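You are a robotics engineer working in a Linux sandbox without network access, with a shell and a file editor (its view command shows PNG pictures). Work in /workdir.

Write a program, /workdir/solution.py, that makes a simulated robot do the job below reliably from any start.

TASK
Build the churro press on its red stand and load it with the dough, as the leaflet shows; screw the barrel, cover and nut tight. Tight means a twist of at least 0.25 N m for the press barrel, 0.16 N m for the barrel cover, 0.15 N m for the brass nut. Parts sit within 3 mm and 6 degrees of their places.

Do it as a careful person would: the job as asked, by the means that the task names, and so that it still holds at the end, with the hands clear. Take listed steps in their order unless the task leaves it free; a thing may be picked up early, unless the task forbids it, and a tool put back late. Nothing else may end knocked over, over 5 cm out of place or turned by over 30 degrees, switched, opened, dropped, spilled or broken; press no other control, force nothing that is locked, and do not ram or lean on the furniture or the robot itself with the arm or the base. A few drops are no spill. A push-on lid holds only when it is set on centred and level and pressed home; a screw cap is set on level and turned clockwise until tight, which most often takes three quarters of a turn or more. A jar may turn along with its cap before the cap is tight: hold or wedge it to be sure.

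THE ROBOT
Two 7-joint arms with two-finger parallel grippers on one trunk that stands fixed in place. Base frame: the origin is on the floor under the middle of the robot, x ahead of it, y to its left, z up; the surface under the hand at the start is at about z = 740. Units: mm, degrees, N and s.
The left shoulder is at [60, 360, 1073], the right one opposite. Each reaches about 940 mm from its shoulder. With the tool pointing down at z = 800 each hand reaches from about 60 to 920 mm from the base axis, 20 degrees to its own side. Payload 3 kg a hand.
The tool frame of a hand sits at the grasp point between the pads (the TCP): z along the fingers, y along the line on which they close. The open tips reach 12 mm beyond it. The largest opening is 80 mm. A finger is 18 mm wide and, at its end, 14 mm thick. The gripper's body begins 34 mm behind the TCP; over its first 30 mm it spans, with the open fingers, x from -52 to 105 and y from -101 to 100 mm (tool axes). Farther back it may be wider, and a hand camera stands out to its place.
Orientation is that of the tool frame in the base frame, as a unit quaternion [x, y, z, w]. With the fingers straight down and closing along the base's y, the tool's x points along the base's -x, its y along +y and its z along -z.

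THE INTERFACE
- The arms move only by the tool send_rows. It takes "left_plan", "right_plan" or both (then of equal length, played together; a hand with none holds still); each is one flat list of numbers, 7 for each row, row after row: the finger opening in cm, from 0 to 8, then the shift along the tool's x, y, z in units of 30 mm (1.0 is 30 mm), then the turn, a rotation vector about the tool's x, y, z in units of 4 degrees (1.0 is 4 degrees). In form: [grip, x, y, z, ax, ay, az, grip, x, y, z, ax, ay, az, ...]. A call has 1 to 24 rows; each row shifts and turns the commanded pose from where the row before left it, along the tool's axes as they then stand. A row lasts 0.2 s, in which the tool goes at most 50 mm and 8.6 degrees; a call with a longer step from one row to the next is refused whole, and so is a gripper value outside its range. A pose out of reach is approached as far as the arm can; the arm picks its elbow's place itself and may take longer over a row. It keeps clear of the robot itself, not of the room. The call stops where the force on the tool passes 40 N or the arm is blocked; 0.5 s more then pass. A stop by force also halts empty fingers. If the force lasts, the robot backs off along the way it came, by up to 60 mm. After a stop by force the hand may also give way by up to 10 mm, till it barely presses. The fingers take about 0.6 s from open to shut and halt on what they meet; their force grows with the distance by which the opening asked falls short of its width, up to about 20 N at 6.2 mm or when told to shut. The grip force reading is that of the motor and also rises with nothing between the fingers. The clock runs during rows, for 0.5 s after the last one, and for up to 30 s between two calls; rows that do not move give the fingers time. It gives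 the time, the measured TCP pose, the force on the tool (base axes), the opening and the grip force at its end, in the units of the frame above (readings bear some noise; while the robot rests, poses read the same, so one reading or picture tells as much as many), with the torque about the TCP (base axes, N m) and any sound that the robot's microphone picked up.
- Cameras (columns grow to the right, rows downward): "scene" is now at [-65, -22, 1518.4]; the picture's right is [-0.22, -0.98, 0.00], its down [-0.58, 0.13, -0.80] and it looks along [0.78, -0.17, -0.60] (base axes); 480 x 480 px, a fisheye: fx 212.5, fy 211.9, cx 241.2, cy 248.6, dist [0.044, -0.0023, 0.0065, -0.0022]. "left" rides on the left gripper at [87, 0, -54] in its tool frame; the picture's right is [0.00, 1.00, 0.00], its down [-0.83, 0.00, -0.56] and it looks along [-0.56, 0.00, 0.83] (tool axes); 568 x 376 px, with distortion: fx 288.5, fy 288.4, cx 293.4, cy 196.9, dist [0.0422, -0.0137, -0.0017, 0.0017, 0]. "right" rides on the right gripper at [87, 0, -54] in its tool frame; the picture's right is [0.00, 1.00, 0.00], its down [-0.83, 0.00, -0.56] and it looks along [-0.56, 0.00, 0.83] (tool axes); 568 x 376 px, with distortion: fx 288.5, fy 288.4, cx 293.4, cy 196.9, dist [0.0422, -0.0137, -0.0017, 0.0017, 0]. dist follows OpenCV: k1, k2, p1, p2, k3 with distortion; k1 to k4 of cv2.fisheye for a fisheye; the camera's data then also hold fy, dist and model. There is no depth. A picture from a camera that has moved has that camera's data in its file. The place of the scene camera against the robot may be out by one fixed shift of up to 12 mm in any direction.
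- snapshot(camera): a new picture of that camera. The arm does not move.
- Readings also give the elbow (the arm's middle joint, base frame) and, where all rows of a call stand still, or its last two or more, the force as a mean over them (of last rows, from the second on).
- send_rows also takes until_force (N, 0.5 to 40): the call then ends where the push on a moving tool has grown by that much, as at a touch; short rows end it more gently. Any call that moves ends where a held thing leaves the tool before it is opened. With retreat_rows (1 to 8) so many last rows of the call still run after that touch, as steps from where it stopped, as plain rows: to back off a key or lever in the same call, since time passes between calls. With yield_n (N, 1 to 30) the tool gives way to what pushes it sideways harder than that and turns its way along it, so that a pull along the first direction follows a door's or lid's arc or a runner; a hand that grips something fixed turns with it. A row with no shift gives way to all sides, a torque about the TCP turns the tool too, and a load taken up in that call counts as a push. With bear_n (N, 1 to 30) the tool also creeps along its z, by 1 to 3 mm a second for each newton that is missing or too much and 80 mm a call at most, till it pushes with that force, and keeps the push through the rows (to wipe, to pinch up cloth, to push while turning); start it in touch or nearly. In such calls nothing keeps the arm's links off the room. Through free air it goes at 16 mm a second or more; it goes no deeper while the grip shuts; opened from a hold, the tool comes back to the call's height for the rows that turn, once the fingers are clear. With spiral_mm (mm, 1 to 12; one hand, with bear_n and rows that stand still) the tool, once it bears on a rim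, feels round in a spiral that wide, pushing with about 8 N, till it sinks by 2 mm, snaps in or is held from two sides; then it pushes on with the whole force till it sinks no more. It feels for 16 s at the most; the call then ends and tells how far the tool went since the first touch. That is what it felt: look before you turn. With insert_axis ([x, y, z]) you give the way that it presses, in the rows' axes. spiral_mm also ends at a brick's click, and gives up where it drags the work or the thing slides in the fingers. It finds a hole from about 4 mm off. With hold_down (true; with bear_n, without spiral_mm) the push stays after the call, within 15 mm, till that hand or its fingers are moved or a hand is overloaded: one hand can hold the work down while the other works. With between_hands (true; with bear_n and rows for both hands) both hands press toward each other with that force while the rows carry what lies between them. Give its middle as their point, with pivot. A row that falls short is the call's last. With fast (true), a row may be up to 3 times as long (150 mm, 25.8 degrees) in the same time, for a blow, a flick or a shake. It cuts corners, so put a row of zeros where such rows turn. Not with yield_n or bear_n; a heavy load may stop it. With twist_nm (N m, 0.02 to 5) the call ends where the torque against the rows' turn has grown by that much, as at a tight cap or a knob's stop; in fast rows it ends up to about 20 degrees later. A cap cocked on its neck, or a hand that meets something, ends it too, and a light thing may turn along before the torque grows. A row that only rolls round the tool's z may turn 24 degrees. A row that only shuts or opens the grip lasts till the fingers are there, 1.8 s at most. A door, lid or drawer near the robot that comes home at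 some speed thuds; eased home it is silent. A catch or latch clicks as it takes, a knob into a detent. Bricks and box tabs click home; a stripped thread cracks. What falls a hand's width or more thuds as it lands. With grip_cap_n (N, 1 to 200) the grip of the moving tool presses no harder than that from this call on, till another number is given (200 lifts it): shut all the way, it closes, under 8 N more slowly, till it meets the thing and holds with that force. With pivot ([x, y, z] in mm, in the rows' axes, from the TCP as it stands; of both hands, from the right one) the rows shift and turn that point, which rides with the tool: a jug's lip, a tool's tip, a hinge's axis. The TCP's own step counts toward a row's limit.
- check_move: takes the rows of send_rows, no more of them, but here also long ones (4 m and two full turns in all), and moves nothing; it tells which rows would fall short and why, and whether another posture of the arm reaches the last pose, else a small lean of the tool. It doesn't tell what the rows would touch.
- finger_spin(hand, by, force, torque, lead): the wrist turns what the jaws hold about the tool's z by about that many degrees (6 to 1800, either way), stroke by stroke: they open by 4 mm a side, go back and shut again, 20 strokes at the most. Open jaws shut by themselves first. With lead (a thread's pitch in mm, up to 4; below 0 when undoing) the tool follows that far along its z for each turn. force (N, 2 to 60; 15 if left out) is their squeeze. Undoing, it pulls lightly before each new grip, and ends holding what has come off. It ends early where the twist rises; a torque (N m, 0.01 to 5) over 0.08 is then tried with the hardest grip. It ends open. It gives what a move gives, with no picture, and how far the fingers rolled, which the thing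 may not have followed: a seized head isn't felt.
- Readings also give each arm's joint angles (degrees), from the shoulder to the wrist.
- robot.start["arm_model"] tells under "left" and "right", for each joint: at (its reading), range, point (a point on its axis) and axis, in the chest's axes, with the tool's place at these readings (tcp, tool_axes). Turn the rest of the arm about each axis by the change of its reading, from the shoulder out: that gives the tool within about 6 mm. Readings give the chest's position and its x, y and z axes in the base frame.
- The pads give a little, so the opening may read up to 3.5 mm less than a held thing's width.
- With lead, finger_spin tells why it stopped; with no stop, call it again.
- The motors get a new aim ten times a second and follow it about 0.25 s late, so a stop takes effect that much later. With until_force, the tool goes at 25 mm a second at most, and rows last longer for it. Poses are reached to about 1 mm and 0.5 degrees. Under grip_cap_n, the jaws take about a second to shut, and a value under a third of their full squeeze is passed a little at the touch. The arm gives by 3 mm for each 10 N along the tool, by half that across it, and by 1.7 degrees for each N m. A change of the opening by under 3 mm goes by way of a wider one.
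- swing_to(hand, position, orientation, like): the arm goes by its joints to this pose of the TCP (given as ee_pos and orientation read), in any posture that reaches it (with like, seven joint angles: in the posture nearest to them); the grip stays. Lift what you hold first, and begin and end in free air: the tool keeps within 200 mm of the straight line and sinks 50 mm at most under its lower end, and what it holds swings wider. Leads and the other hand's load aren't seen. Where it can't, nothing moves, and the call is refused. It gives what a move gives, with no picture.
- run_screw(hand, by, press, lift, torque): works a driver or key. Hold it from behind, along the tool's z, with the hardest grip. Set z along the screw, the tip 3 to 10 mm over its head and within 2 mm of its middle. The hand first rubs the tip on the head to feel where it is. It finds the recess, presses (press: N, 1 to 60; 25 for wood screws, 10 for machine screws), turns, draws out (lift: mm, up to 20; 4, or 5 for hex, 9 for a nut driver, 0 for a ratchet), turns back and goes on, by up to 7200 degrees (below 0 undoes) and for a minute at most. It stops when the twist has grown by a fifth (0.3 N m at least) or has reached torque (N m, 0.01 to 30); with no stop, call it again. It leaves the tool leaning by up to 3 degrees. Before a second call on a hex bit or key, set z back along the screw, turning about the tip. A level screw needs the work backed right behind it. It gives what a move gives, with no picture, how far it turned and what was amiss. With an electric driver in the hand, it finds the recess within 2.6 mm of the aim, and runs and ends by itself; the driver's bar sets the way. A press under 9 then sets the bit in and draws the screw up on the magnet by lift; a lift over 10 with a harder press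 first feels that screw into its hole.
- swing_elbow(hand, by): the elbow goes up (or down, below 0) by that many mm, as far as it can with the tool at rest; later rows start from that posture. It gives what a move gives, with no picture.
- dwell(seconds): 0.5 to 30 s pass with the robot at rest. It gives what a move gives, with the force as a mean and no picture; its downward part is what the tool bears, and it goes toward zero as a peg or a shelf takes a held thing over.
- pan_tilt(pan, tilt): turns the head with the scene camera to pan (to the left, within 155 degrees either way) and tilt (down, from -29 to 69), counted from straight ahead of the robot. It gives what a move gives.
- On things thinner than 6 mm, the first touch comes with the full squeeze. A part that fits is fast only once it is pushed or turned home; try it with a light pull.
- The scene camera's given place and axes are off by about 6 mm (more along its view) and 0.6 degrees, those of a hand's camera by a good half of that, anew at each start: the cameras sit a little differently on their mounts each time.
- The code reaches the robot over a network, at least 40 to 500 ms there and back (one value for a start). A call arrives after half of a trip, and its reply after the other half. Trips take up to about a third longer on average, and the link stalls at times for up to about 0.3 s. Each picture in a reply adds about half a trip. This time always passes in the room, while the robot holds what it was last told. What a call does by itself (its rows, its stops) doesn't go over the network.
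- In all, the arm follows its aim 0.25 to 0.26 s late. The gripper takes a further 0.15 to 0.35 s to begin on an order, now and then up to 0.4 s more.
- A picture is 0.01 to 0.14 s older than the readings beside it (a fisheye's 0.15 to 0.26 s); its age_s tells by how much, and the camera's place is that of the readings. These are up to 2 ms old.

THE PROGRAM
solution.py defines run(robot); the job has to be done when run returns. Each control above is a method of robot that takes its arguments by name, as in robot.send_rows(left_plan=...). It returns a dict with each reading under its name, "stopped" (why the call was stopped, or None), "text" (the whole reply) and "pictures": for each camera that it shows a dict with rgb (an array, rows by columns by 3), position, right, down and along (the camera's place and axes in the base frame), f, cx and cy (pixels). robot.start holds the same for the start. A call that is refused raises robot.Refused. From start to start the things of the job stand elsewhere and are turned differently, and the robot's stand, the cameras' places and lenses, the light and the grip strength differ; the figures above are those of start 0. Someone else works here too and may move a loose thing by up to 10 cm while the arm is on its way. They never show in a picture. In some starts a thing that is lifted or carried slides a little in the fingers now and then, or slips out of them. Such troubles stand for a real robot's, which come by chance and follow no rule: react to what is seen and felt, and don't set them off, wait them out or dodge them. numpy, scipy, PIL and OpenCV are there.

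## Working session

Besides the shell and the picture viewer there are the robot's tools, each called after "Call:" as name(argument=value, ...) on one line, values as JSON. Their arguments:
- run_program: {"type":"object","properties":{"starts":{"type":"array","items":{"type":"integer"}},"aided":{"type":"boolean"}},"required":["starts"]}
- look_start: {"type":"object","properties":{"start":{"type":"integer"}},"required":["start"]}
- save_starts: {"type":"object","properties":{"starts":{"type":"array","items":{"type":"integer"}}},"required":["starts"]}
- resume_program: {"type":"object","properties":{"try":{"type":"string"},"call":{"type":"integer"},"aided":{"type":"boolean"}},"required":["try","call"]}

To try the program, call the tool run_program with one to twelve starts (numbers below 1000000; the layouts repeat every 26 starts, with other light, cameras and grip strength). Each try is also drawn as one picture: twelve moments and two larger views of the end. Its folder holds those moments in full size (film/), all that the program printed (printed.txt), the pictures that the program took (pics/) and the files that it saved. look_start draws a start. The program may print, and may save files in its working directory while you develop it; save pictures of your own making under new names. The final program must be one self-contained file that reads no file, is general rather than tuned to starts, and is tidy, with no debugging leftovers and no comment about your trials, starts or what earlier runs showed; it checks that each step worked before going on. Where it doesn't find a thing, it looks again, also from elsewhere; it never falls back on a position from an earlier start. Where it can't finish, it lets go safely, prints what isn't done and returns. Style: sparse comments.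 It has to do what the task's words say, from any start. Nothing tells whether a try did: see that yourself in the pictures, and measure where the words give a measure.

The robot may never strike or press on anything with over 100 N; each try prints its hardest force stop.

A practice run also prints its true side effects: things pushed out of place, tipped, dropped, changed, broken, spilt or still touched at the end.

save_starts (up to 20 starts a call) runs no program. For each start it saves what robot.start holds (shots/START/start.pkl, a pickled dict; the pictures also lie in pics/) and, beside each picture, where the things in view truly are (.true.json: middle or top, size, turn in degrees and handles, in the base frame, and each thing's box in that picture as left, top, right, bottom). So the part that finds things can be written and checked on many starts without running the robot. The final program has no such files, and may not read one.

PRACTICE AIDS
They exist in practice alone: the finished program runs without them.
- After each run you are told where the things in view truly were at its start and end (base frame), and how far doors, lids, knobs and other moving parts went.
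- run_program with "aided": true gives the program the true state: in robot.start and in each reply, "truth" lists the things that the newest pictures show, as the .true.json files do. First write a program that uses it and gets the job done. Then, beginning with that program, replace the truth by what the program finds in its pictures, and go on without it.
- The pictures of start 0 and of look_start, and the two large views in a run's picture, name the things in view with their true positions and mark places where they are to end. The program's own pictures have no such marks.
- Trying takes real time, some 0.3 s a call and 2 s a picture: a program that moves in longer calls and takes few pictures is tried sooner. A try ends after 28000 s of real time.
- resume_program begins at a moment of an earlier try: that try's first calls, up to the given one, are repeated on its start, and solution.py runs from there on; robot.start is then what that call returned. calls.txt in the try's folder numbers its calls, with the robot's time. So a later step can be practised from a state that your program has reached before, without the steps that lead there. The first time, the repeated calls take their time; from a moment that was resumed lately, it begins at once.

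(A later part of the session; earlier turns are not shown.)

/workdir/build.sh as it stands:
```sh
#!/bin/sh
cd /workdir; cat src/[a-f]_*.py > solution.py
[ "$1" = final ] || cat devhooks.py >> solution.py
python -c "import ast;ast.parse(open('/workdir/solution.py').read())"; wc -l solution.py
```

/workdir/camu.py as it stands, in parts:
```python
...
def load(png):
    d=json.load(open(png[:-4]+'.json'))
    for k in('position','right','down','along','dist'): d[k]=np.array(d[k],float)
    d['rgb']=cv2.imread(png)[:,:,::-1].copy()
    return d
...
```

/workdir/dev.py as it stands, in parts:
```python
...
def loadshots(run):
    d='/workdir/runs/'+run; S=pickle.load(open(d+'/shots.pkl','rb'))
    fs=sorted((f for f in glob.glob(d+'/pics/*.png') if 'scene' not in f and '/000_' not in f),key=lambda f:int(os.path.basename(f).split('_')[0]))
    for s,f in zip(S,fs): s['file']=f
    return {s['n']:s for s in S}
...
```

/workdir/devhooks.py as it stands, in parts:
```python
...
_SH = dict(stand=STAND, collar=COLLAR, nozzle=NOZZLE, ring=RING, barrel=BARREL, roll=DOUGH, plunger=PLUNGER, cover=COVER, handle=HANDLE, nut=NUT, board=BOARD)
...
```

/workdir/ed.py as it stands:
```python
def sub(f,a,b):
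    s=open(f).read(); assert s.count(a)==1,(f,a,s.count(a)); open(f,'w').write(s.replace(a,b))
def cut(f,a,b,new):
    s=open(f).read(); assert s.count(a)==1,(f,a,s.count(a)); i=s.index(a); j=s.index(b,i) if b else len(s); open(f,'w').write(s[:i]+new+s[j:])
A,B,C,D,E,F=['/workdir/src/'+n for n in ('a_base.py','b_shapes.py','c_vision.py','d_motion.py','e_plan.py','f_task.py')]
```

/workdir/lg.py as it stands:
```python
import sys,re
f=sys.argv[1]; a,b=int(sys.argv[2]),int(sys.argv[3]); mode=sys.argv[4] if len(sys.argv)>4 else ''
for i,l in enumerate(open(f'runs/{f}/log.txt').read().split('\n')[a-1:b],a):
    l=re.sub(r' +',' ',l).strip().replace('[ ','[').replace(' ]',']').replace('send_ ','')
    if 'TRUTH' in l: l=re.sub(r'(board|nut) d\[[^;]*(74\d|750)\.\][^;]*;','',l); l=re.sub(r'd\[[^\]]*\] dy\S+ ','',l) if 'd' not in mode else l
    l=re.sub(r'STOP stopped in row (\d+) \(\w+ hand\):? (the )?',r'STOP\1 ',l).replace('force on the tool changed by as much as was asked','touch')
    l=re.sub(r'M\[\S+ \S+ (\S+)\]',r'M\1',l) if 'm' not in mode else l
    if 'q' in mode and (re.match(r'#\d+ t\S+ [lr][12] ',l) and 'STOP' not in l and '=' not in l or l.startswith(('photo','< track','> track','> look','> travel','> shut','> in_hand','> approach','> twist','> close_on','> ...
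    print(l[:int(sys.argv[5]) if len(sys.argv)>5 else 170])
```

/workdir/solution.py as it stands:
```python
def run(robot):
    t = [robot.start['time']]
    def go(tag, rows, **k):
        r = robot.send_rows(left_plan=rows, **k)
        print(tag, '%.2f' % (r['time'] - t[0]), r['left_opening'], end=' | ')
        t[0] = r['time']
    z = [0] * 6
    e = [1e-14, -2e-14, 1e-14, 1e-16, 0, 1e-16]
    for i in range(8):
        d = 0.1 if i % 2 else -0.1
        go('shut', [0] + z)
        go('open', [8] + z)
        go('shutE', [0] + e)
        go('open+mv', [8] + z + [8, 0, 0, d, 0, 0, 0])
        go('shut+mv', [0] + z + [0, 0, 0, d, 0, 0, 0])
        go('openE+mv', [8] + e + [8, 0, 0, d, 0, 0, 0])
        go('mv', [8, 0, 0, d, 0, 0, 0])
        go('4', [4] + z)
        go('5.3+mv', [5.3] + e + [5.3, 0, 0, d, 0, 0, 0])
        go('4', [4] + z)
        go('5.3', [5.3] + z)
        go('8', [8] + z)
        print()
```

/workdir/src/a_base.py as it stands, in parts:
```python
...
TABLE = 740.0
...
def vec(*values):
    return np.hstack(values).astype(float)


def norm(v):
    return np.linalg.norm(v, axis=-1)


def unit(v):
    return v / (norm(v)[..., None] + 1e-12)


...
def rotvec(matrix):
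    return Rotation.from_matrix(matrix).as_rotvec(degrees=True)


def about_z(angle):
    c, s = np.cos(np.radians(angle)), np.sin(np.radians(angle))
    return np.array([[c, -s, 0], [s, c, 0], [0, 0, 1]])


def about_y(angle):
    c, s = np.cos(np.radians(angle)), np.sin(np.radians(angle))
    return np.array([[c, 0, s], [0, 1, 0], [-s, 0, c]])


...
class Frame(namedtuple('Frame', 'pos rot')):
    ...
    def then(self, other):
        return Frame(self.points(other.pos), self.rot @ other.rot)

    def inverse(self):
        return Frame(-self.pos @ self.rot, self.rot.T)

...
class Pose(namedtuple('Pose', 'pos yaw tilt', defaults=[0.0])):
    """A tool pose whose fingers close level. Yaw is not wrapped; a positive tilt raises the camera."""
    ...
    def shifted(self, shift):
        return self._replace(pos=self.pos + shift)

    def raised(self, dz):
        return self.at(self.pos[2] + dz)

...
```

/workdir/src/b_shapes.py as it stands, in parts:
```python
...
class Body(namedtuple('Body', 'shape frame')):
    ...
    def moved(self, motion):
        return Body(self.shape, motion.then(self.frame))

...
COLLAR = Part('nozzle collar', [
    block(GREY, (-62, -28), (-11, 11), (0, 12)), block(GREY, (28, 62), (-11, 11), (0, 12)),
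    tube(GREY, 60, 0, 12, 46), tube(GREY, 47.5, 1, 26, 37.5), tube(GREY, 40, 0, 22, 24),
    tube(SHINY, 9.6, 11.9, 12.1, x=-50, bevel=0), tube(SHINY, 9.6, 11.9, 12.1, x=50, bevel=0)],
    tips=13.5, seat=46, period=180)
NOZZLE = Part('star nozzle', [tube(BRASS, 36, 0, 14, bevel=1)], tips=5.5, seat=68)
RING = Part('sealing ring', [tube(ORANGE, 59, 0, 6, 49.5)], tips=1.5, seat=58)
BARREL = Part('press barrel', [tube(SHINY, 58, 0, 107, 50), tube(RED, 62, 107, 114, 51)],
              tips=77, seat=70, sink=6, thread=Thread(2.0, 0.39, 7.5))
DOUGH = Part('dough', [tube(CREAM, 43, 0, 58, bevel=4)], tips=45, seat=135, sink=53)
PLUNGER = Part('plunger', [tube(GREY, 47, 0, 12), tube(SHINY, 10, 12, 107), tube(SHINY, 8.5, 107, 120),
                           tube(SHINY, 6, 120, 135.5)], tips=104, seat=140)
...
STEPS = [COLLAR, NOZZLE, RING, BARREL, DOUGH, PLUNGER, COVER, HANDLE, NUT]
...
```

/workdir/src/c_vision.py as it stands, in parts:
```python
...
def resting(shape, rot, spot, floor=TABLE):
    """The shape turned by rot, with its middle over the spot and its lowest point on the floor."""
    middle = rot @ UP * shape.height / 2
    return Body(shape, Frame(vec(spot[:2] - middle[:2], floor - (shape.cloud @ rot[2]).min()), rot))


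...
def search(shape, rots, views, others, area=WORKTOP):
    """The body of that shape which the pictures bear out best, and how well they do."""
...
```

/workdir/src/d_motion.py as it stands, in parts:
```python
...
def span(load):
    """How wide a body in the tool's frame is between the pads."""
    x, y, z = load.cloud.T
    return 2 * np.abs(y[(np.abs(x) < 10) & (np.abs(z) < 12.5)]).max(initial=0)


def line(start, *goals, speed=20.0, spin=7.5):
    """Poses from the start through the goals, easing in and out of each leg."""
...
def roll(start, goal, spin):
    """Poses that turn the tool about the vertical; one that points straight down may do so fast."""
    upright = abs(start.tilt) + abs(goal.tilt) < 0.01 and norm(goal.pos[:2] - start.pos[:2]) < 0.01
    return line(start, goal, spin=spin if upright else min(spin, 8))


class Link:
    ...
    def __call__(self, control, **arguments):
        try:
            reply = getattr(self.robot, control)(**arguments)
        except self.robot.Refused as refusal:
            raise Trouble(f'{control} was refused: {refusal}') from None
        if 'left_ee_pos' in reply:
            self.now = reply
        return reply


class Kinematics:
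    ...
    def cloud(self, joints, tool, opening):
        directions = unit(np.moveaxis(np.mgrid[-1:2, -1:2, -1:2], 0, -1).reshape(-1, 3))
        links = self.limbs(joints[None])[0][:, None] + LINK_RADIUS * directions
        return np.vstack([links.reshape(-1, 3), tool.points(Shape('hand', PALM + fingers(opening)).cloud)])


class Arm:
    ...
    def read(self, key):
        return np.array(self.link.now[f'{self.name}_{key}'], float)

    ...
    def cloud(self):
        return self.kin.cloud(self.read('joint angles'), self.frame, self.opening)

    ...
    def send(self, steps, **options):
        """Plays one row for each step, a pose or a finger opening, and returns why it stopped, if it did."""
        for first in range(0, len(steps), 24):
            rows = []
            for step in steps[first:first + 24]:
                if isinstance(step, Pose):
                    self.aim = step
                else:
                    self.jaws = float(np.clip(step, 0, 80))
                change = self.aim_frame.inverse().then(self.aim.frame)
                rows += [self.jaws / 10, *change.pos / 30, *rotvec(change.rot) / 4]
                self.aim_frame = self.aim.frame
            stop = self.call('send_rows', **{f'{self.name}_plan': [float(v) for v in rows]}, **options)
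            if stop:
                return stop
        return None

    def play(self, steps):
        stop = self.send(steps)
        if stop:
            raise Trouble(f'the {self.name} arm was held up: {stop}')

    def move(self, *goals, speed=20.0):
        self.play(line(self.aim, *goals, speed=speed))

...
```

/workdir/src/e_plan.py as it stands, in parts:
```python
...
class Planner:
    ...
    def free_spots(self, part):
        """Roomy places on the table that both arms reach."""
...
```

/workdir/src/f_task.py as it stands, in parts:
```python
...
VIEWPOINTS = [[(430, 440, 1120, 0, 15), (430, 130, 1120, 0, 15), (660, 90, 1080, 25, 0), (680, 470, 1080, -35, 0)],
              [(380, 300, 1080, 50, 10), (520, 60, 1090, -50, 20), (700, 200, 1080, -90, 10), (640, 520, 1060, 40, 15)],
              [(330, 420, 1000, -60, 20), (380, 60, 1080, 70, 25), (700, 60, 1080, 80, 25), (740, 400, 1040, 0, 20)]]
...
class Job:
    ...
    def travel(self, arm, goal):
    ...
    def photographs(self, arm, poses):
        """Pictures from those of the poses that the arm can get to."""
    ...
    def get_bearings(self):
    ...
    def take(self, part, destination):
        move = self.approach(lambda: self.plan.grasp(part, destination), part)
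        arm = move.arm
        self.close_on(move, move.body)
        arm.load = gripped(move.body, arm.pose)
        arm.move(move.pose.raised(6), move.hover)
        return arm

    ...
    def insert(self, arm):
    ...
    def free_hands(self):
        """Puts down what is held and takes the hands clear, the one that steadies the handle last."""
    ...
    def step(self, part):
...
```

```bash
cd /workdir && L=$(grep -n "> screw brass nut 2" runs/024_start20/log.txt | head -1 | cut -d: -f1); python lg.py 024_start20 $((L-12)) $((L+130)) m 150 | grep -v "swing\|> shut\|> regrip\|< stroke\|> stroke"
```

```text
#400 t864.2 r8 ([451.3 -520.4 1099.5] y0.1 t-0.1) F[-0.5 -0.1 -0.7] M[-0.01 -0.01 -0.01] w38.4
#402 t870.7 l24 ([583.9 -9.6 1044.1] y-141.0 t-90.1) F[0.1 0. -0.5] M[0.00 0.01 0.00] w48.2
#403 t871.5 l1 ([584. -9.5 1044.2] y-140.8 t-90.1) F[-0.2 0. -0.7] M[-0.04 -0.02 0.02] w48.2
> close_on Move(0.5 left ([584.2 -9.9 995.] y-141.0 t-90.0) o48 None) <handle [544.3 -40.3 995.1] y39 l0.0>
#407 t876.5 l1 ([584. -9.9 1044.8] y-140.9 t-89.9) F[0.8 -0.3 0.2] M[-0.05 0.02 -0.01] w48.2
#408 t879.5 l12 ([584.6 -9.8 995.6] y-140.8 t-89.8) F[-0.4 0.2 0.7] M[0.01 0.02 -0.03] w48.2 until_force=7
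#409 t881.2 l1 ([584.5 -9.8 995.7] y-140.9 t-89.8) F[-0.5 -0.6 0.3] M[0.01 0.01 -0.02] w23.5
> screw brass nut 2.49e+03 least=20
> grip_to_turn brass nut 20
> clear_press
> travel right ([545.3 -41.3 1047.] y100.0 t-0.0)
#410 t885.9 r17 ([544.9 -41.5 1047.5] y100.0 t-0.0) F[-0.2 0.5 1.] M[0.00 -0.03 -0.01] w38.4
> look right stand
photo #411 right j [16. 7. 18. 114. -2. 60. -65.]
> track_press
< track_press True
TRUTH roll T[549. -42. 851.] y-53 t0; nut T[546. -41. 1012.] y-144 t0; 
> close_on Move(0.7 right ([545.5 -41.3 1018.8] y100.0 t-0.0) o38 -20) <brass nut [545.5 -41.3 1011.] y39 l0.0>
#412 t887.1 r1 ([544.9 -41.5 1047.2] y99.9 t0.0) F[-0.3 0.3 -0.2] M[-0.01 -0.01 -0.01] w38.4
#413 t889.1 r7 ([545.4 -41.5 1019.] y99.9 t-0.0) F[-0.1 0.2 -0.8] M[-0.01 0.01 0.00] w38.4 until_force=7
#414 t890.3 r1 ([545.4 -41.5 1019.1] y99.9 t-0.0) F[-0.2 0.3 0.] M[-0.02 0.02 0.01] w24.6
< grip_to_turn Move(0.7 right ([545.5 -41.3 1018.8] y100.0 t-0.0) o38 -20)
#415 t893.7 r10 ([545.3 -41.1 1018.8] y-20.0 t-0.1) F[-0.7 0.5 0.9] M[0.05 0.04 0.04] w24.6 twist_nm=0.23
#416 t896.5 r10 ([546. -41.6 1019.5] y100.2 t0.1) F[0.8 0.1 -0.3] M[0.02 -0.02 -0.04] w38.7
#417 t897.8 r1 ([545.8 -41.5 1019.5] y100.2 t0.1) F[-0.7 0.5 -0.2] M[0.10 0.02 -0.01] w25.4
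#418 t900.9 r10 ([545.6 -40.9 1017.6] y14.8 t-0.1) F[0.2 -0.6 -0.1] M[0.00 -0.02 -0.13] w24.2 twist_nm=0.23 STOP7 torque grew by the amount asked; the
#419 t901.6 r1 ([545.5 -40.8 1017.6] y14.9 t-0.1) F[0.4 -0.3 -0.7] M[0.00 0.00 -0.06] w24.2
> wind_up right 0.27 -20
#420 t902.6 r1 ([545.1 -40.6 1017.6] y12.7 t0.3) F[1. -0.2 0.3] M[-0.06 0.02 0.18] w24.5
#421 t903.4 r1 ([545.6 -40.5 1017.6] y10.3 t0.3) F[-1.2 -1.2 0.2] M[0.01 0.00 0.22] w24.7
#422 t904.2 r1 ([545.4 -40.5 1017.6] y7.9 t0.3) F[-0.2 -0.5 -0.3] M[0.01 -0.04 0.17] w24.7
#423 t905.0 r1 ([545.4 -40.5 1017.6] y5.4 t0.3) F[-1.2 0.4 -0.7] M[-0.03 -0.01 0.17] w24.7
#424 t905.9 r1 ([545.3 -40.5 1017.6] y2.9 t0.3) F[-0.2 -0.8 0.4] M[0.02 -0.01 0.22] w24.7
#425 t906.6 r1 ([545.4 -40.6 1017.6] y0.5 t0.3) F[-0.3 -0.7 0.4] M[-0.02 0.03 0.16] w24.7
#426 t907.5 r1 ([545.4 -40.6 1017.6] y-2.1 t0.3) F[0. -0.8 -0.1] M[-0.01 -0.02 0.21] w24.7
#427 t908.2 r1 ([545.4 -40.7 1017.6] y-4.5 t0.3) F[-1. -0.1 0.] M[0.00 0.04 0.18] w24.8
#428 t909.1 r1 ([545.5 -40.7 1017.6] y-7.0 t0.5) F[0.1 -0.2 0.2] M[-0.05 0.00 0.13] w24.8
#429 t909.9 r1 ([545.5 -40.6 1017.6] y-9.6 t0.4) F[-0.6 -0.7 -0.2] M[0.01 0.05 0.20] w24.8
#430 t910.7 r1 ([545.6 -40.5 1017.7] y-12.2 t0.1) F[-0.5 -1.1 -0.2] M[-0.01 0.02 0.21] w24.8
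#431 t911.5 r1 ([546.1 -40.6 1017.6] y-14.4 t0.1) F[-1.7 -1.2 1.] M[0.02 0.04 0.14] w24.8
#432 t912.2 r1 ([546.1 -40.5 1017.7] y-17.1 t0.1) F[-2. -0.2 0.7] M[-0.01 0.01 0.20] w24.8
#433 t913.1 r1 ([545.9 -40.7 1017.7] y-19.5 t0.1) F[-1.5 -0.8 0.2] M[0.01 0.01 0.17] w24.8
#434 t913.9 r1 ([545.7 -40.7 1017.7] y-22.1 t0.1) F[-0.8 -0.2 -0.9] M[0.00 -0.02 0.21] w24.8
#435 t914.7 r1 ([545.5 -40.7 1017.7] y-24.5 t0.1) F[0.2 0.1 -0.6] M[-0.01 0.00 0.25] w24.8
#436 t915.5 r1 ([545.5 -40.8 1017.7] y-26.9 t0.1) F[-0.2 -0.6 0.9] M[0.01 -0.02 0.13] w24.8
< wind_up False
#437 t918.3 r10 ([545.3 -41.2 1019.] y100.2 t-0.1) F[-1. 0.6 0.2] M[0.00 0.00 -0.02] w37.7
#438 t919.5 r1 ([545.2 -41.2 1018.9] y100.1 t-0.1) F[-1.1 0.6 0.2] M[0.02 0.04 -0.03] w25.3
#439 t921.0 r10 ([545.2 -40.5 1017.8] y74.9 t-0.1) F[0.1 0.1 -0.5] M[-0.03 0.03 -0.12] w24.8 twist_nm=0.23 STOP4 torque grew by the amount asked; the 
#440 t921.8 r1 ([545.1 -40.5 1017.8] y75.0 t-0.1) F[0. -0.3 1.] M[-0.02 0.03 -0.06] w24.2
> wind_up right 0.27 -20
#441 t922.6 r1 ([545. -40.4 1017.8] y73.0 t-0.1) F[0.2 -0.8 -0.1] M[-0.02 -0.07 0.15] w24.2
#442 t923.4 r1 ([544.8 -40.5 1017.8] y70.6 t-0.2) F[-0.9 -0.1 0.5] M[0.02 0.00 0.17] w24.5
#443 t924.2 r1 ([544.7 -40.5 1017.8] y68.2 t-0.2) F[-1.1 0.3 0.5] M[-0.03 -0.04 0.20] w24.5
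#444 t925.0 r1 ([544.7 -40.5 1017.8] y65.6 t-0.2) F[-0.2 -0.3 1.1] M[0.01 -0.02 0.22] w24.5
#445 t925.8 r1 ([544.7 -40.4 1017.8] y63.2 t-0.3) F[0.5 0.7 -0.1] M[-0.01 0.00 0.12] w24.5
#446 t926.6 r1 ([545.3 -40.1 1017.8] y60.7 t-0.3) F[-2.2 -0.3 0.8] M[-0.01 0.02 0.18] w24.3
#447 t927.4 r1 ([545.2 -40.1 1017.8] y58.2 t-0.0) F[-3.2 -0.5 -0.2] M[-0.04 0.02 0.21] w24.4
#448 t928.2 r1 ([545.6 -40.1 1017.8] y55.8 t0.1) F[-2.7 -0.7 0.5] M[-0.01 0.00 0.21] w24.7
#449 t929.0 r1 ([545.2 -40.1 1017.9] y53.3 t0.1) F[-1.5 -0.7 0.1] M[-0.04 -0.01 0.25] w24.7
#450 t929.8 r1 ([545.5 -40.2 1017.9] y50.8 t-0.1) F[-1.6 -0.7 0.2] M[-0.15 0.00 0.21] w24.8
#451 t930.7 r1 ([545. -40.1 1017.9] y48.0 t-0.1) F[-1.2 0.2 -0.4] M[0.03 0.00 0.27] w24.9
#452 t931.5 r1 ([545.1 -40.1 1017.8] y45.6 t-0.2) F[-0.3 -0.4 2.1] M[-0.03 -0.05 0.22] w24.9
#453 t932.3 r1 ([544.8 -40.1 1017.9] y43.3 t-0.1) F[-0.5 0.2 0.7] M[0.00 0.03 0.24] w24.9
< wind_up True
< screw [right True]
> clear_press
> let_go right 37.9 1.06e+03
#454 t934.5 r6 ([545.9 -40.8 1060.2] y42.7 t-0.1) F[0.3 1. -0.4] M[0.03 -0.01 0.00] w38.0
#455 t937.8 r13 ([452.1 -521. 1098.7] y0.5 t0.2) F[-0.7 0.3 0.3] M[-0.03 0.00 -0.01] w38.0
> let_go left 48 1.05e+03
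#457 t941.0 l6 ([584.5 -9.2 1045.3] y-141.5 t-89.6) F[-0.1 0.3 -1.1] M[0.00 -0.03 -0.02] w47.6
> turn_handle 38.7 2.5
> grip_to_turn brass nut
> clear_press
> let_go left 60.6 1.06e+03
#458 t943.5 l3 ([583.9 -9.4 1060.3] y-141.5 t-89.6) F[0.4 0.8 0.3] M[0.00 0.00 -0.02] w60.5
> travel right ([545.5 -41.3 1047.] y220.0 t-0.0)
#459 t949.0 l24 ([454.6 521.6 1101.1] y-0.3 t-0.2) F[0.5 -1. -0.1] M[0.02 0.02 -0.05] w60.5
#460 t949.8 l1 ([454.5 521.3 1101.3] y-0.5 t-0.2) F[0.2 0.6 0.2] M[0.02 0.00 0.00] w60.5
#463 t958.1 r24 ([524.7 -143.6 1078.7] y173.3 t0.2) F[0. 0.1 0.4] M[-0.01 -0.04 0.02] w38.0
#464 t960.6 r9 ([544.9 -41.9 1049.3] y219.9 t0.1) F[0.6 0.2 0.8] M[0.02 0.01 -0.02] w38.0
> look right stand
photo #466 right j [23. 7. 11. 114. -1. 60. -186.]
> track_press
< track_press True
TRUTH roll T[549. -42. 851.] y-53 t0; handle T[546. -41. 995.] y38 t0; nut T[546. -41. 1011.] y-12 t0;
> close_on Move(0.4 right ([545.4 -41.2 1019.3] y220.0 t-0.0) o38 -60) <brass nut [545.4 -41.2 1011.] y39 l0.0>
#467 t962.7 r1 ([545.7 -41.1 1047.1] y219.9 t0.1) F[-0.4 -0.2 0.2] M[-0.02 -0.01 -0.01] w38.0
#468 t964.7 r7 ([545.9 -41.1 1019.5] y219.8 t-0.0) F[-0.1 0. 0.1] M[-0.01 0.00 0.02] w38.0 until_force=7
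#469 t965.9 r1 ([545.9 -41.1 1019.6] y219.8 t0.1) F[0.1 1.3 0.2] M[0.00 0.01 -0.01] w25.3
< grip_to_turn Move(0.4 right ([545.4 -41.2 1019.3] y220.0 t-0.0) o38 -60)
photo #470 right j [23. 9. 11. 116. -2. 56. -185.]
> handle_on_press
< handle_on_press <handle [544.9 -40. 995.1] y38 l0.0>
> clear_press
> let_go right 38.3 1.06e+03
#471 t968.6 r6 ([545.6 -41.4 1059.7] y219.8 t0.1) F[-0.1 -0.4 -0.3] M[0.01 -0.01 -0.01] w38.3
> withdraw
> free_hands
> let_go right 51.3 1.06e+03
#472 t970.2 r3 ([545.3 -40.9 1064.3] y219.8 t0.1) F[-0.2 -0.5 -0.1] M[0.01 -0.03 -0.01] w51.1
#473 t975.7 r24 ([470. -418.3 1093.9] y46.8 t-0.2) F[-0.6 0.3 0.] M[0.00 0.03 0.00] w51.1
#474 t977.9 r8 ([450.2 -519.7 1101.1] y0.0 t-0.2) F[-0.8 1. 0.] M[0.00 0.00 -0.01] w51.1
```

```bash
cd /workdir && cat > /tmp/a.py <<'E'
import sys; sys.path.insert(0,'/workdir')
from dev import *
for run in sys.argv[1:]:
    S=loadshots(run); print(run)
    for n,s in S.items():
        T={t['name'].split()[-1]:t for t in s['truth']}
        if 'handle' in s['mounted'] and 'handle' in T and T['handle']['centre'][2]>900:
            print('  ',n,s['arm'],s['tool'][0].round(1),'w%.0f'%s['w'],*['%s z%.0f y%.0f t%.0f |'%(k,T[k]['centre'][2],T[k]['yaw'],T[k]['tilt']) for k in ('roll','plunger','handle','nut') if k in T])
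E
python /tmp/a.py 024_start{24,2,20,12,5}
```

```text
024_start24
   247 right [ 765.4 -418.   790.6] w49 roll z851 y-130 t0 | plunger z948 y138 t0 | handle z995 y132 t0 | nut z750 y-78 t0 |
   255 right [ 558.9  -15.  1051. ] w25 roll z851 y-130 t0 | plunger z948 y138 t0 | handle z995 y132 t0 | nut z1045 y8 t0 |
   289 right [ 559.4  -15.2 1020.2] w24 roll z851 y-135 t0 | plunger z948 y56 t0 | handle z995 y53 t0 | nut z1012 y-70 t0 |
   291 right [ 559.4  -15.2 1020.2] w24 roll z851 y-135 t0 | plunger z948 y-83 t0 | handle z995 y-86 t0 | nut z1012 y150 t0 |
   300 left [ 559.3  -15.5 1047. ] w39 roll z851 y-135 t0 | plunger z948 y-83 t0 | handle z995 y-86 t0 | nut z1012 y150 t0 |
   338 right [ 559.5  -15.3 1046.9] w39 roll z851 y-136 t0 | plunger z948 y-85 t0 | handle z995 y-87 t0 | nut z1011 y-27 t0 |
   342 right [ 559.3  -15.5 1019.4] w24 roll z851 y-136 t0 | plunger z948 y-85 t0 | handle z995 y-87 t0 | nut z1011 y-27 t0 |
024_start2
   263 right [ 511.  -313.1  793.1] w49 roll z851 y40 t0 | plunger z948 y97 t0 | handle z995 y-180 t0 | nut z750 y46 t0 |
   272 right [ 487.1 -186.5 1052.4] w25 roll z851 y40 t0 | plunger z948 y97 t0 | handle z995 y-180 t0 | nut z1045 y135 t1 |
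   283 left [ 486.9 -185.7 1046.9] w39 roll z851 y39 t0 | plunger z948 y93 t0 | handle z995 y177 t0 | nut z1017 y-25 t0 |
   314 left [ 487.1 -186.5 1019.2] w25 roll z851 y36 t0 | plunger z948 y-71 t0 | handle z995 y17 t0 | nut z1012 y176 t0 |
   316 left [ 487.2 -186.1 1019.2] w25 roll z851 y35 t0 | plunger z948 y-169 t1 | handle z995 y-80 t1 | nut z1012 y58 t1 |
   320 left [ 486.9 -186.3 1019.3] w25 roll z851 y35 t0 | plunger z948 y168 t0 | handle z995 y-102 t0 | nut z1012 y35 t0 |
   335 left [ 487.5 -185.8 1047.2] w38 roll z851 y35 t0 | plunger z948 y168 t0 | handle z995 y-102 t0 | nut z1012 y35 t0 |
   381 left [ 487.5 -185.6 1046.8] w38 roll z851 y35 t0 | plunger z948 y165 t0 | handle z995 y-102 t0 | nut z1011 y31 t0 |
   385 left [ 487.6 -186.6 1018.8] w25 roll z851 y35 t0 | plunger z948 y165 t0 | handle z995 y-102 t0 | nut z1012 y31 t0 |
024_start20
   345 right [ 502.4 -285.5  790.7] w49 roll z851 y-50 t0 | plunger z948 y-13 t0 | handle z995 y-19 t0 | nut z750 y52 t0 |
   353 right [ 546.1  -41.4 1050.2] w24 roll z851 y-50 t0 | plunger z948 y-13 t0 | handle z995 y-19 t0 | nut z1045 y106 t0 |
   390 right [ 545.6  -41.5 1019.3] w25 roll z851 y-53 t0 | plunger z948 y-150 t0 | handle z995 y-157 t0 | nut z1012 y29 t0 |
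   393 right [ 545.4  -41.2 1019.3] w25 roll z851 y-53 t0 | plunger z948 y50 t0 | handle z995 y46 t0 | nut z1012 y-136 t0 |
   397 right [ 546.1  -41.2 1019.2] w25 roll z851 y-53 t0 | plunger z948 y42 t0 | handle z995 y39 t0 | nut z1012 y-144 t0 |
   411 right [ 544.9  -41.5 1047.5] w38 roll z851 y-53 t0 | plunger z948 y42 t0 | handle z995 y39 t0 | nut z1012 y-144 t0 |
   466 right [ 545.6  -41.2 1047.1] w38 roll z851 y-53 t0 | plunger z948 y40 t0 | handle z995 y38 t0 | nut z1011 y-12 t0 |
   470 right [ 545.9  -41.1 1019.6] w25 roll z851 y-53 t0 | plunger z948 y40 t0 | handle z995 y38 t0 | nut z1011 y-12 t0 |
024_start12
   459 right [793.4 -49.1 793.1] w50 roll z851 y100 t180 | plunger z948 y-56 t0 | handle z995 y-140 t0 | nut z750 y-176 t0 |
   469 left [ 430.5  440.5 1120.1] w80 roll z851 y100 t180 | plunger z948 y-56 t0 | handle z995 y-140 t0 | nut z750 y-167 t0 |
   472 left [ 430.1  129.6 1120.1] w80 roll z851 y100 t180 | plunger z948 y-56 t0 | handle z995 y-140 t0 | nut z750 y-167 t0 |
   475 left [ 660.4   90.7 1079.7] w80 roll z851 y100 t180 | plunger z948 y-56 t0 | handle z995 y-140 t0 | nut z750 y-167 t0 |
   478 left [ 679.9  470.5 1079.3] w80 roll z851 y100 t180 | plunger z948 y-56 t0 | handle z995 y-140 t0 | nut z750 y-167 t0 |
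   483 right [ 429.5 -440.1 1119.5] w80 roll z851 y100 t180 | plunger z948 y-56 t0 | handle z995 y-140 t0 | nut z750 y-167 t0 |
   486 right [ 430.2 -130.2 1119.7] w80 roll z851 y100 t180 | plunger z948 y-56 t0 | handle z995 y-140 t0 | nut z750 y-167 t0 |
   489 right [ 660.2  -89.1 1080.2] w80 roll z851 y100 t180 | plunger z948 y-56 t0 | handle z995 y-140 t0 | nut z750 y-167 t0 |
   491 right [ 680.1 -469.8 1079.4] w80 roll z851 y100 t180 | plunger z948 y-56 t0 | handle z995 y-140 t0 | nut z750 y-167 t0 |
   494 right [796.2 -47.2 793.5] w49 roll z851 y100 t180 | plunger z948 y-56 t0 | handle z995 y-140 t0 | nut z750 y-167 t0 |
   502 right [ 610.8   23.4 1054.9] w25 roll z851 y100 t180 | plunger z948 y-56 t0 | handle z995 y-140 t0 | nut z1045 y-37 t0 |
   516 left [ 610.4   22.7 1047.1] w38 roll z851 y99 t180 | plunger z948 y-75 t0 | handle z995 y-160 t0 | nut z1017 y64 t0 |
   547 left [ 609.5   23.8 1019.4] w25 roll z851 y96 t180 | plunger z948 y128 t0 | handle z995 y37 t0 | nut z1012 y-93 t0 |
   549 left [ 609.3   23.4 1019.4] w25 roll z851 y96 t180 | plunger z948 y2 t0 | handle z995 y-87 t0 | nut z1012 y138 t0 |
   564 left [ 609.6   23.3 1046.9] w37 roll z851 y96 t180 | plunger z948 y2 t0 | handle z995 y-87 t0 | nut z1012 y138 t0 |
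   603 left [ 609.3   23.  1046.9] w38 roll z851 y95 t180 | plunger z948 y-1 t0 | handle z995 y-88 t0 | nut z1011 y-153 t0 |
   607 left [ 609.4   23.6 1020.2] w25 roll z851 y95 t180 | plunger z948 y-1 t1 | handle z995 y-88 t1 | nut z1012 y-153 t1 |
   609 left [ 609.4   23.8 1020.2] w25 roll z851 y95 t180 | plunger z948 y-5 t0 | handle z995 y-92 t0 | nut z1012 y-157 t0 |
024_start5
   312 right [ 656.1 -378.4  792. ] w50 roll z851 y43 t0 | plunger z948 y115 t0 | handle z995 y110 t0 | nut z750 y11 t0 |
   319 right [ 751.1   11.  1052.4] w25 roll z851 y43 t0 | plunger z948 y115 t0 | handle z995 y110 t0 | nut z1045 y16 t0 |
   331 left [ 750.7   10.3 1046.8] w39 roll z851 y42 t0 | plunger z948 y110 t0 | handle z995 y105 t0 | nut z1017 y-144 t0 |
   360 left [ 751.4   10.7 1019.4] w24 roll z851 y41 t1 | plunger z949 y152 t1 | handle z996 y149 t1 | nut z1018 y-142 t1 |
   362 left [ 751.7   11.  1020. ] w24 roll z851 y41 t0 | plunger z950 y68 t1 | handle z997 y67 t1 | nut z1019 y134 t1 |
```

```bash
cd /workdir && cat > /tmp/a.py <<'E'
import re,sys,collections
for run in sys.argv[1:]:
    L=open(f'runs/{run}/log.txt').read().split('\n'); last=None; tag=None; D=collections.defaultdict(list); prev_tag=None
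    for i,l in enumerate(L):
        m=re.search(r'#\d+ t(\S+) send_ [lr](\d+) ',l); m2=re.search(r'#\d+ t(\S+) ',l)
        if m and last and 'STOP' not in l:
            d=float(m[1])-last-0.2*(int(m[2])-1)-0.5
            if '> regrip' in L[i-1] and 'stroke' in L[i-2]: D['regrip'].append(d)
            if '> shut' in L[i-1]: D['shut'].append(d)
            if '> let_go' in L[i-1] and '< lower' in L[i-2]: D['letgo'].append(d)
            if '> close_on' in L[i-1] and m[2]=='1': D['plain'].append(d)
        if m2: last=float(m2[1])
    print(run)
    for k,v in D.items(): print('  ',k,' '.join('%.1f'%x for x in sorted(v)))
E
python /tmp/a.py 024_start{24,2,20,12,5}
```

```text
024_start24
   plain 0.3 0.7 0.7 0.7 0.8 0.8 0.8 0.9 0.9 1.0 1.0 1.9
   shut 0.5 0.6 0.7 0.7 0.7 0.7 0.7 0.7 0.7 0.7 0.7 0.7 0.9 1.0 1.1 1.2 1.2 1.2 1.2 1.2 1.2 1.2 1.2 1.2 1.3 1.3 1.3 1.3 1.3 1.3 1.3 1.4 1.7
   letgo 0.3 0.3 0.3 0.7 0.8 0.8
   regrip 0.6 0.7 0.7 0.7 0.7 1.2 1.5 1.5 1.5 1.5 1.5 1.5 1.5 1.5 1.5 1.5 1.5
024_start2
   plain 0.3 0.6 0.6 0.6 0.7 0.7 0.7 0.8 0.8 0.9 1.0 1.1 1.6
   shut 0.7 0.7 0.7 0.7 0.7 0.7 0.7 0.7 0.7 0.7 0.8 0.9 0.9 1.1 1.2 1.2 1.2 1.2 1.2 1.2 1.2 1.2 1.2 1.2 1.2 1.3 1.4 1.4 1.4 1.5
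   letgo 0.6 0.7 0.7 0.7 0.7 0.9
   regrip 0.5 0.6 0.6 0.7 0.7 0.7 0.9 1.3 1.3 1.5 1.5 1.5 1.5
024_start20
   plain 0.4 0.6 0.7 0.7 0.8 0.8 0.8 0.8 0.8 0.8 0.8 0.9 0.9 1.0 1.8
   shut 0.5 0.5 0.7 0.7 0.7 0.7 0.7 0.7 0.7 0.7 0.7 0.7 0.8 0.8 0.9 1.0 1.2 1.2 1.2 1.2 1.2 1.2 1.2 1.2 1.2 1.3 1.3 1.3 1.4 1.5 1.6
   letgo 0.3 0.3 0.3 0.5 0.5 0.7
   regrip 0.5 0.5 0.5 0.5 0.7 0.7 0.7 0.9 0.9 1.2 1.3 1.5
024_start12
   plain 0.3 0.8 0.9 0.9 0.9 1.0 1.0 1.0 1.0 1.0 1.0 1.0 1.0 1.1 1.1 1.1 1.1 1.6 1.8 1.9
   shut 0.6 0.6 0.7 0.7 0.7 0.7 0.8 0.8 0.8 0.8 0.8 0.8 0.8 0.8 0.8 1.0 1.0 1.2 1.2 1.2 1.2 1.3 1.3 1.3 1.3 1.3 1.3 1.3 1.3 1.3 1.3 1.3 1.3 1.3 1.3 1.3 1.3 1.3 1.5 1.5 1.7 1.7 2.0
   letgo 0.4 0.4 0.4 0.4 0.4 0.5 0.6 0.8
   regrip 0.5 0.6 0.6 0.6 0.7 0.7 0.7 0.7 0.8 0.8 0.8 0.8 1.3 1.3 1.5 1.6 1.9 2.0 2.0 2.0
024_start5
   plain 0.2 0.5 0.6 0.6 0.6 0.6 0.6 0.6 0.7 0.7 0.7 0.8 0.9 0.9 0.9 1.8
   shut 0.6 0.6 0.6 0.6 0.6 0.7 0.7 0.7 0.7 0.7 0.7 0.7 0.7 0.7 0.8 1.0 1.1 1.1 1.1 1.1 1.1 1.1 1.1 1.2 1.2 1.2 1.2 1.2 1.2 1.2 1.2 1.2 1.2 1.2 1.2 1.2 1.2 1.2 1.2 1.2 1.2 1.2 1.2 1.2 1.2 1.2 1.3 1.3 1.4 1.4 1.4 1.9 2.0
   letgo 0.3 0.3 0.3 0.3 0.5 0.6
   regrip 0.4 0.4 0.5 0.5 0.5 0.5 0.5 0.5 0.6 0.6 0.6 0.6 0.6 0.6 0.6 0.6 0.6 0.6 0.6 0.7 0.7 0.7 0.7 0.7 0.7 0.7 0.7 1.1 1.2 1.3 1.4 1.4 1.4 1.5
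```

```bash
cd /workdir && cat src/[a-f]_*.py > solution.py && cat >> solution.py <<'E'


def run(robot):
    job = Job(robot)
    arm = job.arms[0]
    def state():
        r = job.link('snapshot', camera='left')
        T = {t['name'].split()[-1]: t for t in r.get('truth') or []}
        return T['handle']['yaw'], T['handle']['centre'][2], T['nut']['centre'][2], T['collar']['tilt']
    arm.jaws = 0
    home = arm.aim._replace(tilt=0.0)
    arm.play([home, home])
    last = state()
    for i in range(24):
        arm.play([home.raised(2), home.raised(2)])
        t = job.link.now['time']
        arm.play([36.6, *roll(arm.aim, arm.aim._replace(yaw=home.yaw + 44), 22)])
        d = job.link.now['time'] - t
        now = state()
        print('%.1f' % d, now, [l for l in job.link.now['text'].split('\n') if 'heard' in l])
        arm.play(roll(arm.aim, home, 22))
        arm.play([0])
E
```

```text
(no output)
```

Call:
resume_program(try="024_start5", call=362, aided=true)

```text
start 5: the program ran to its end; ended at 884 s after 122 calls; force stops 0; side effects: press nut is still touched; picture: runs/027_start5/film.png
truly, at the start (base frame, mm): press stand middle [752.0, 11.0, 772.0], turned -114.0 degrees; nozzle collar middle [563.0, 102.0, 753.0], turned -50.0 degrees; star nozzle middle [405.0, 120.0, 747.0], turned 24.0 degrees; sealing ring middle [678.0, 478.0, 743.0], turned 143.0 degrees; dough roll middle [478.0, 444.0, 769.0], turned 53.0 degrees; press plunger middle [771.0, -138.0, 808.0], turned 116.0 degrees; wooden handle middle [714.0, -285.0, 747.0], turned -59.0 degrees; press barrel middle [546.0, 293.0, 797.0], turned 64.0 degrees; barrel cover middle [512.0, -142.0, 752.0], turned 33.0 degrees; brass nut middle [656.0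, -380.0, 750.0], turned 11.0 degrees; dough board middle [660.0, 320.0, 746.0], turned -90.0 degrees
truly, at the end (base frame, mm): press stand middle [752.0, 11.0, 772.0], turned -114.0 degrees; nozzle collar middle [751.0, 10.0, 799.0], turned 65.0 degrees; sealing ring middle [751.0, 10.0, 801.0], turned 163.0 degrees; press plunger middle [752.0, 10.0, 948.0], turned -66.0 degrees; wooden handle middle [752.0, 10.0, 995.0], turned -66.0 degrees; press barrel middle [751.0, 10.0, 861.0], turned 106.0 degrees; barrel cover middle [751.0, 10.0, 921.0], turned 43.0 degrees; brass nut middle [752.0, 10.0, 1012.0], turned 42.0 degrees; churro press leaflet middle [957.0, 59.0, 873.0], turned -91.0 degrees; dough board middle [660.0, 320.0, 746.0], turned -90.0 degrees
2.0 (-65.0, 995.0, 1012.0, 0) []
2.0 (-65.0, 995.0, 1012.0, 0) []
1.9 (-65.0, 995.0, 1012.0, 0) []
2.0 (-65.0, 995.0, 1012.0, 0) []
2.0 (-65.0, 995.0, 1012.0, 0) []
1.9 (-65.0, 995.0, 1012.0, 0) []
1.7 (-65.0, 995.0, 1012.0, 0) []
1.8 (-65.0, 995.0, 1012.0, 0) []
2.0 (-65.0, 995.0, 1012.0, 0) []
2.0 (-65.0, 995.0, 1012.0, 0) []
1.9 (-65.0, 995.0, 1012.0, 0) []
2.2 (-65.0, 995.0, 1012.0, 0) []
1.9 (-65.0, 995.0, 1012.0, 0) []
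1.8 (-65.0, 995.0, 1012.0, 0) []
1.9 (-65.0, 995.0, 1012.0, 0) []
2.0 (-65.0, 995.0, 1012.0, 0) []
2.0 (-65.0, 995.0, 1012.0, 0) []
2.0 (-65.0, 995.0, 1012.0, 0) []
1.8 (-65.0, 995.0, 1012.0, 0) []
1.9 (-65.0, 995.0, 1012.0, 0) []
1.8 (-66.0, 995.0, 1012.0, 0) []
2.0 (-66.0, 995.0, 1012.0, 0) []
2.0 (-66.0, 995.0, 1012.0, 0) []
1.9 (-66.0, 995.0, 1012.0, 0) []
```

```bash
cd /workdir && grep -l "held thing left" runs/*/log.txt runs/*/printed.txt 2>/dev/null; for f in $(grep -l "held thing left" runs/*/log.txt); do echo $f; grep -B7 -A1 "held thing left" $f | grep "^ *#\|slipped" | sed 's/  */ /g' | cut -c1-150; done; grep -h "slipped" runs/*/printed.txt | sort | uniq -c
```

```text
runs/021_start2/log.txt
runs/024_start12/log.txt
runs/007_start4/printed.txt
runs/011_start14/printed.txt
runs/012_start14/printed.txt
runs/021_start2/log.txt
 #353 t506.9 send_ l1 ([541.4 -44.2 797. ] y-15.2 t0.2) F[ 0.2 -0.1 0. ] M[0.00 -0.02 -0.01] w42.0 
 #354 t507.9 send_ l2 ([540.9 -44.2 808.8] y-15.2 t0.2) F[ 0.6 0.3 -1.7] M[0.04 0.00 0.01] w42.0 
 #355 t508.9 send_ l2 ([541.4 -43.1 833.4] y-15.2 t0.2) F[-0.1 -0.2 -1.3] M[0.01 0.01 -0.01] w42.0 
 #356 t512.6 send_ l16 ([ 495. -165. 999.] y-19.2 t0.5) F[-0.8 -1.1 0.7] M[0.05 -0.01 0.01] w0.0 heard: thud STOP stopped in row 15 (left hand): the h
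 ! travel the dough slipped out of the fingers
 #449 t623.2 send_ l1 ([800.4 9.2 858. ] y-30.2 t-11.8) F[-0.4 0.7 0.5] M[-0.02 -0.01 -0.02] w9.3 
 #450 t624.2 send_ l2 ([800.3 9.6 869.3] y-30.2 t-11.8) F[-0.5 0. -1.3] M[-0.02 0.00 0.01] w9.3 
 #451 t625.6 send_ l4 ([800.6 9.2 900.7] y-30.2 t-11.8) F[ 0.2 0.4 -0.9] M[0.00 -0.01 0.02] w9.3 
 #452 t629.6 send_ l18 ([ 499.3 -178.1 1073.2] y-39.5 t-12.0) F[-1.1 -0.3 -0.5] M[0.05 -0.08 0.01] w0.2 heard: thud STOP stopped in row 17 (left hand)
 ! travel the plunger slipped out of the fingers
runs/024_start12/log.txt
 #210 t434.9 send_ l1 ([870.9 340.1 762.7] y21.9 t-11.9) F[-0.8 -0.2 0.9] M[0.03 0.00 -0.01] w41.9 
 #211 t436.8 send_ l6 ([869.5 339.7 807.4] y21.9 t-11.8) F[ 0.1 0. -2.4] M[-0.01 0.02 -0.02] w41.9 
 #212 t441.8 send_ l24 ([526.8 109.5 933.3] y-104.6 t-11.7) F[-0.5 -1.1 1.2] M[0.11 -0.06 -0.02] w0.1 heard: thud STOP stopped in row 20 (left hand): 
 ! travel the dough slipped out of the fingers
 #334 t663.8 send_ l1 ([782.2 99.5 799.6] y89.9 t50.0) F[ 0.5 0.1 -0.5] M[-0.01 0.04 0.01] w79.9 
 #335 t666.1 send_ l8 ([782. 97.8 765.4] y89.9 t50.0) F[-0.4 0.5 0.4] M[-0.01 0.00 0.01] w79.9 until_force=7 
 #336 t667.9 send_ l1 ([782.1 98. 765.6] y89.7 t50.0) F[-0.5 0.1 -0.7] M[-0.02 -0.01 0.00] w58.9 
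 #337 t670.4 send_ l5 ([782.6 99.2 800.2] y89.9 t50.0) F[-0.6 -0.1 -0.4] M[-0.01 0.01 0.04] w0.0 STOP stopped in row 5 (left hand): the held thing lef
 ! take the barrel cover slipped out of the fingers
      1     raise Lost('the part slipped out of the fingers')
      1 <run_path>.Lost: the part slipped out of the fingers
      1 barrel cover: the barrel cover slipped out of the fingers
      1 brass nut: the brass nut slipped out of the fingers
      2 dough: the dough slipped out of the fingers
      1 plunger: the plunger slipped out of the fingers
```

```bash
cd /workdir && grep -n -A22 "def in_hand" src_021/*.py | cut -d- -f3- | head -40; ls start0/pics shots | head -40
```

```text
src_021/c_vision.py:420:    def in_hand(self, part, view, yaw):
        """The held part as the picture shows it, if it has slid in the fingers."""
        body, others = self.bodies[part], self.others(part)
        leeway = vec(6, 0.2, 4, 0.2, 6, 6 if part is COLLAR else 0.01)
        seen = refined(body, [view], others, leeway, rough=(24, 14, 8, 5), pivot=Frame(view.tool.pos, about_z(yaw)))
        slid = norm(seen.cloud - body.cloud).max() > 1.5
        return seen if slid and likeness(seen, [view], others) > likeness(body, [view], others) + 0.05 else body

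    def handle_on_press(self, view):
        """The mounted handle, turned as the picture shows it."""
        others, spot = self.others(HANDLE), self.on_axis(HANDLE.seat)
        trials = [Body(HANDLE, Frame(spot, about_z(yaw))) for yaw in range(0, 180, 6)]
        shares = [matches / (skin + 10) for _, _, matches, skin in (view.evidence(body, others) for body in trials)]
        return refined(trials[int(np.argmax(shares))], [view], others, vec(1.5, 1.5, 0.3, 0.01, 0.01, 20))

    def confirm(self, part, view):
        """Enters the part as mounted if the picture shows it in its place."""
        others = self.others(part)
        body = self.handle_on_press(view) if part is HANDLE else refined(self.seated(part), [view], others, rough=(6, 4))
        if norm(body.middle - self.seated(part).middle) > 3 or likeness(body, [view], others) < 0.3:
            return False
        self.bodies[part] = body if part.period else self.seated(part)
        if part not in self.mounted:
shots:
0
1
10
11
12
13
14
15
16
17
18
19
2
20
21
22
23
24
25
3
4
5
6
7
8
9

start0/pics:
000_left.json
000_left.png
000_right.json
000_right.png
000_scene.json
000_scene.png
```

```bash
cd /workdir && cp -r src src_024 && cat > /tmp/e.py <<'E'
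exec(open('/workdir/ed.py').read())
sub(D,'''                if isinstance(step, Pose):
                    self.aim = step
                else:
                    self.jaws = float(np.clip(step, 0, 80))
                change = self.aim_frame.inverse().then(self.aim.frame)
                rows += [self.jaws / 10, *change.pos / 30, *rotvec(change.rot) / 4]
                self.aim_frame = self.aim.frame
''','''                if isinstance(step, Pose):
                    change = self.aim_frame.inverse().then(step.frame)
                    rows += [self.jaws / 10, *change.pos / 30, *rotvec(change.rot) / 4]
                    self.aim, self.aim_frame = step, step.frame
                else:
                    self.jaws = float(np.clip(step, 0, 80))
                    rows += [self.jaws / 10, 0, 0, 0, 0, 0, 0]
''')
E
python /tmp/e.py; cat > exp_drop.py <<'E'


def _drop_work(self):
    self.get_bearings()
    rng = np.random.default_rng(int(self.link.now['left_ee_pos'][0] * 10))
    for part in rng.permutation(len(STEPS)):
        part = STEPS[part]
        try:
            arm = self.take(part, None)
            high = {COLLAR: 110, NOZZLE: 120, RING: 120, BARREL: 130, DOUGH: 210, PLUNGER: 210}.get(part, 300)
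            h = rng.uniform(0.4, 1) * high
            here = arm.aim
            spots = self.plan.free_spots(part)
            spot = min(spots, key=lambda s: norm(s[:2] - here.pos[:2]))
            bottom = arm.load.moved(arm.frame).cloud[:, 2].min()
            goal = here._replace(pos=vec(spot[:2], here.pos[2] - bottom + TABLE + h))
            d = unit(vec(rng.normal(size=2), 0))
            self.travel(arm, goal.shifted(-d * 70))
            steps = line(arm.aim, goal.shifted(d * 40), speed=rng.uniform(15, 30))
            rows, w = [], span(arm.load) + 4
            arm.load = None
            self.scene.bodies.pop(part)
            arm.send(steps[:1])
            arm.jaws = w
            arm.send(steps[1:])
            self.link('dwell', seconds=1.5)
            arm.move(arm.aim.raised(40))
            r = self.link('snapshot', camera='scene')
            t = [t for t in r.get('truth') or [] if _SH.get(t['name'].split()[-1]) is part]
            print('DROP', part.name, 'h%.0f' % h, goal.pos.round(), [(x['centre'], x['tilt']) for x in t])
            if t:
                self.scene.bodies[part] = resting(part, about_z(t[0]['yaw']) @ about_y(t[0]['tilt']), np.array(t[0]['centre']))
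        except Trouble as e:
            print('trouble', part.name, e)
            self.free_hands()
    for arm in self.arms:
        arm.jaws = 80.0
        self.photographs(arm, [Pose(vec(x, arm.side * y, z), arm.side * yaw, tilt) for x, y, z, yaw, tilt in VIEWPOINTS[0]])


Job.work = _drop_work
E
./build.sh; cat exp_drop.py >> solution.py
```

```text
1911 solution.py
```

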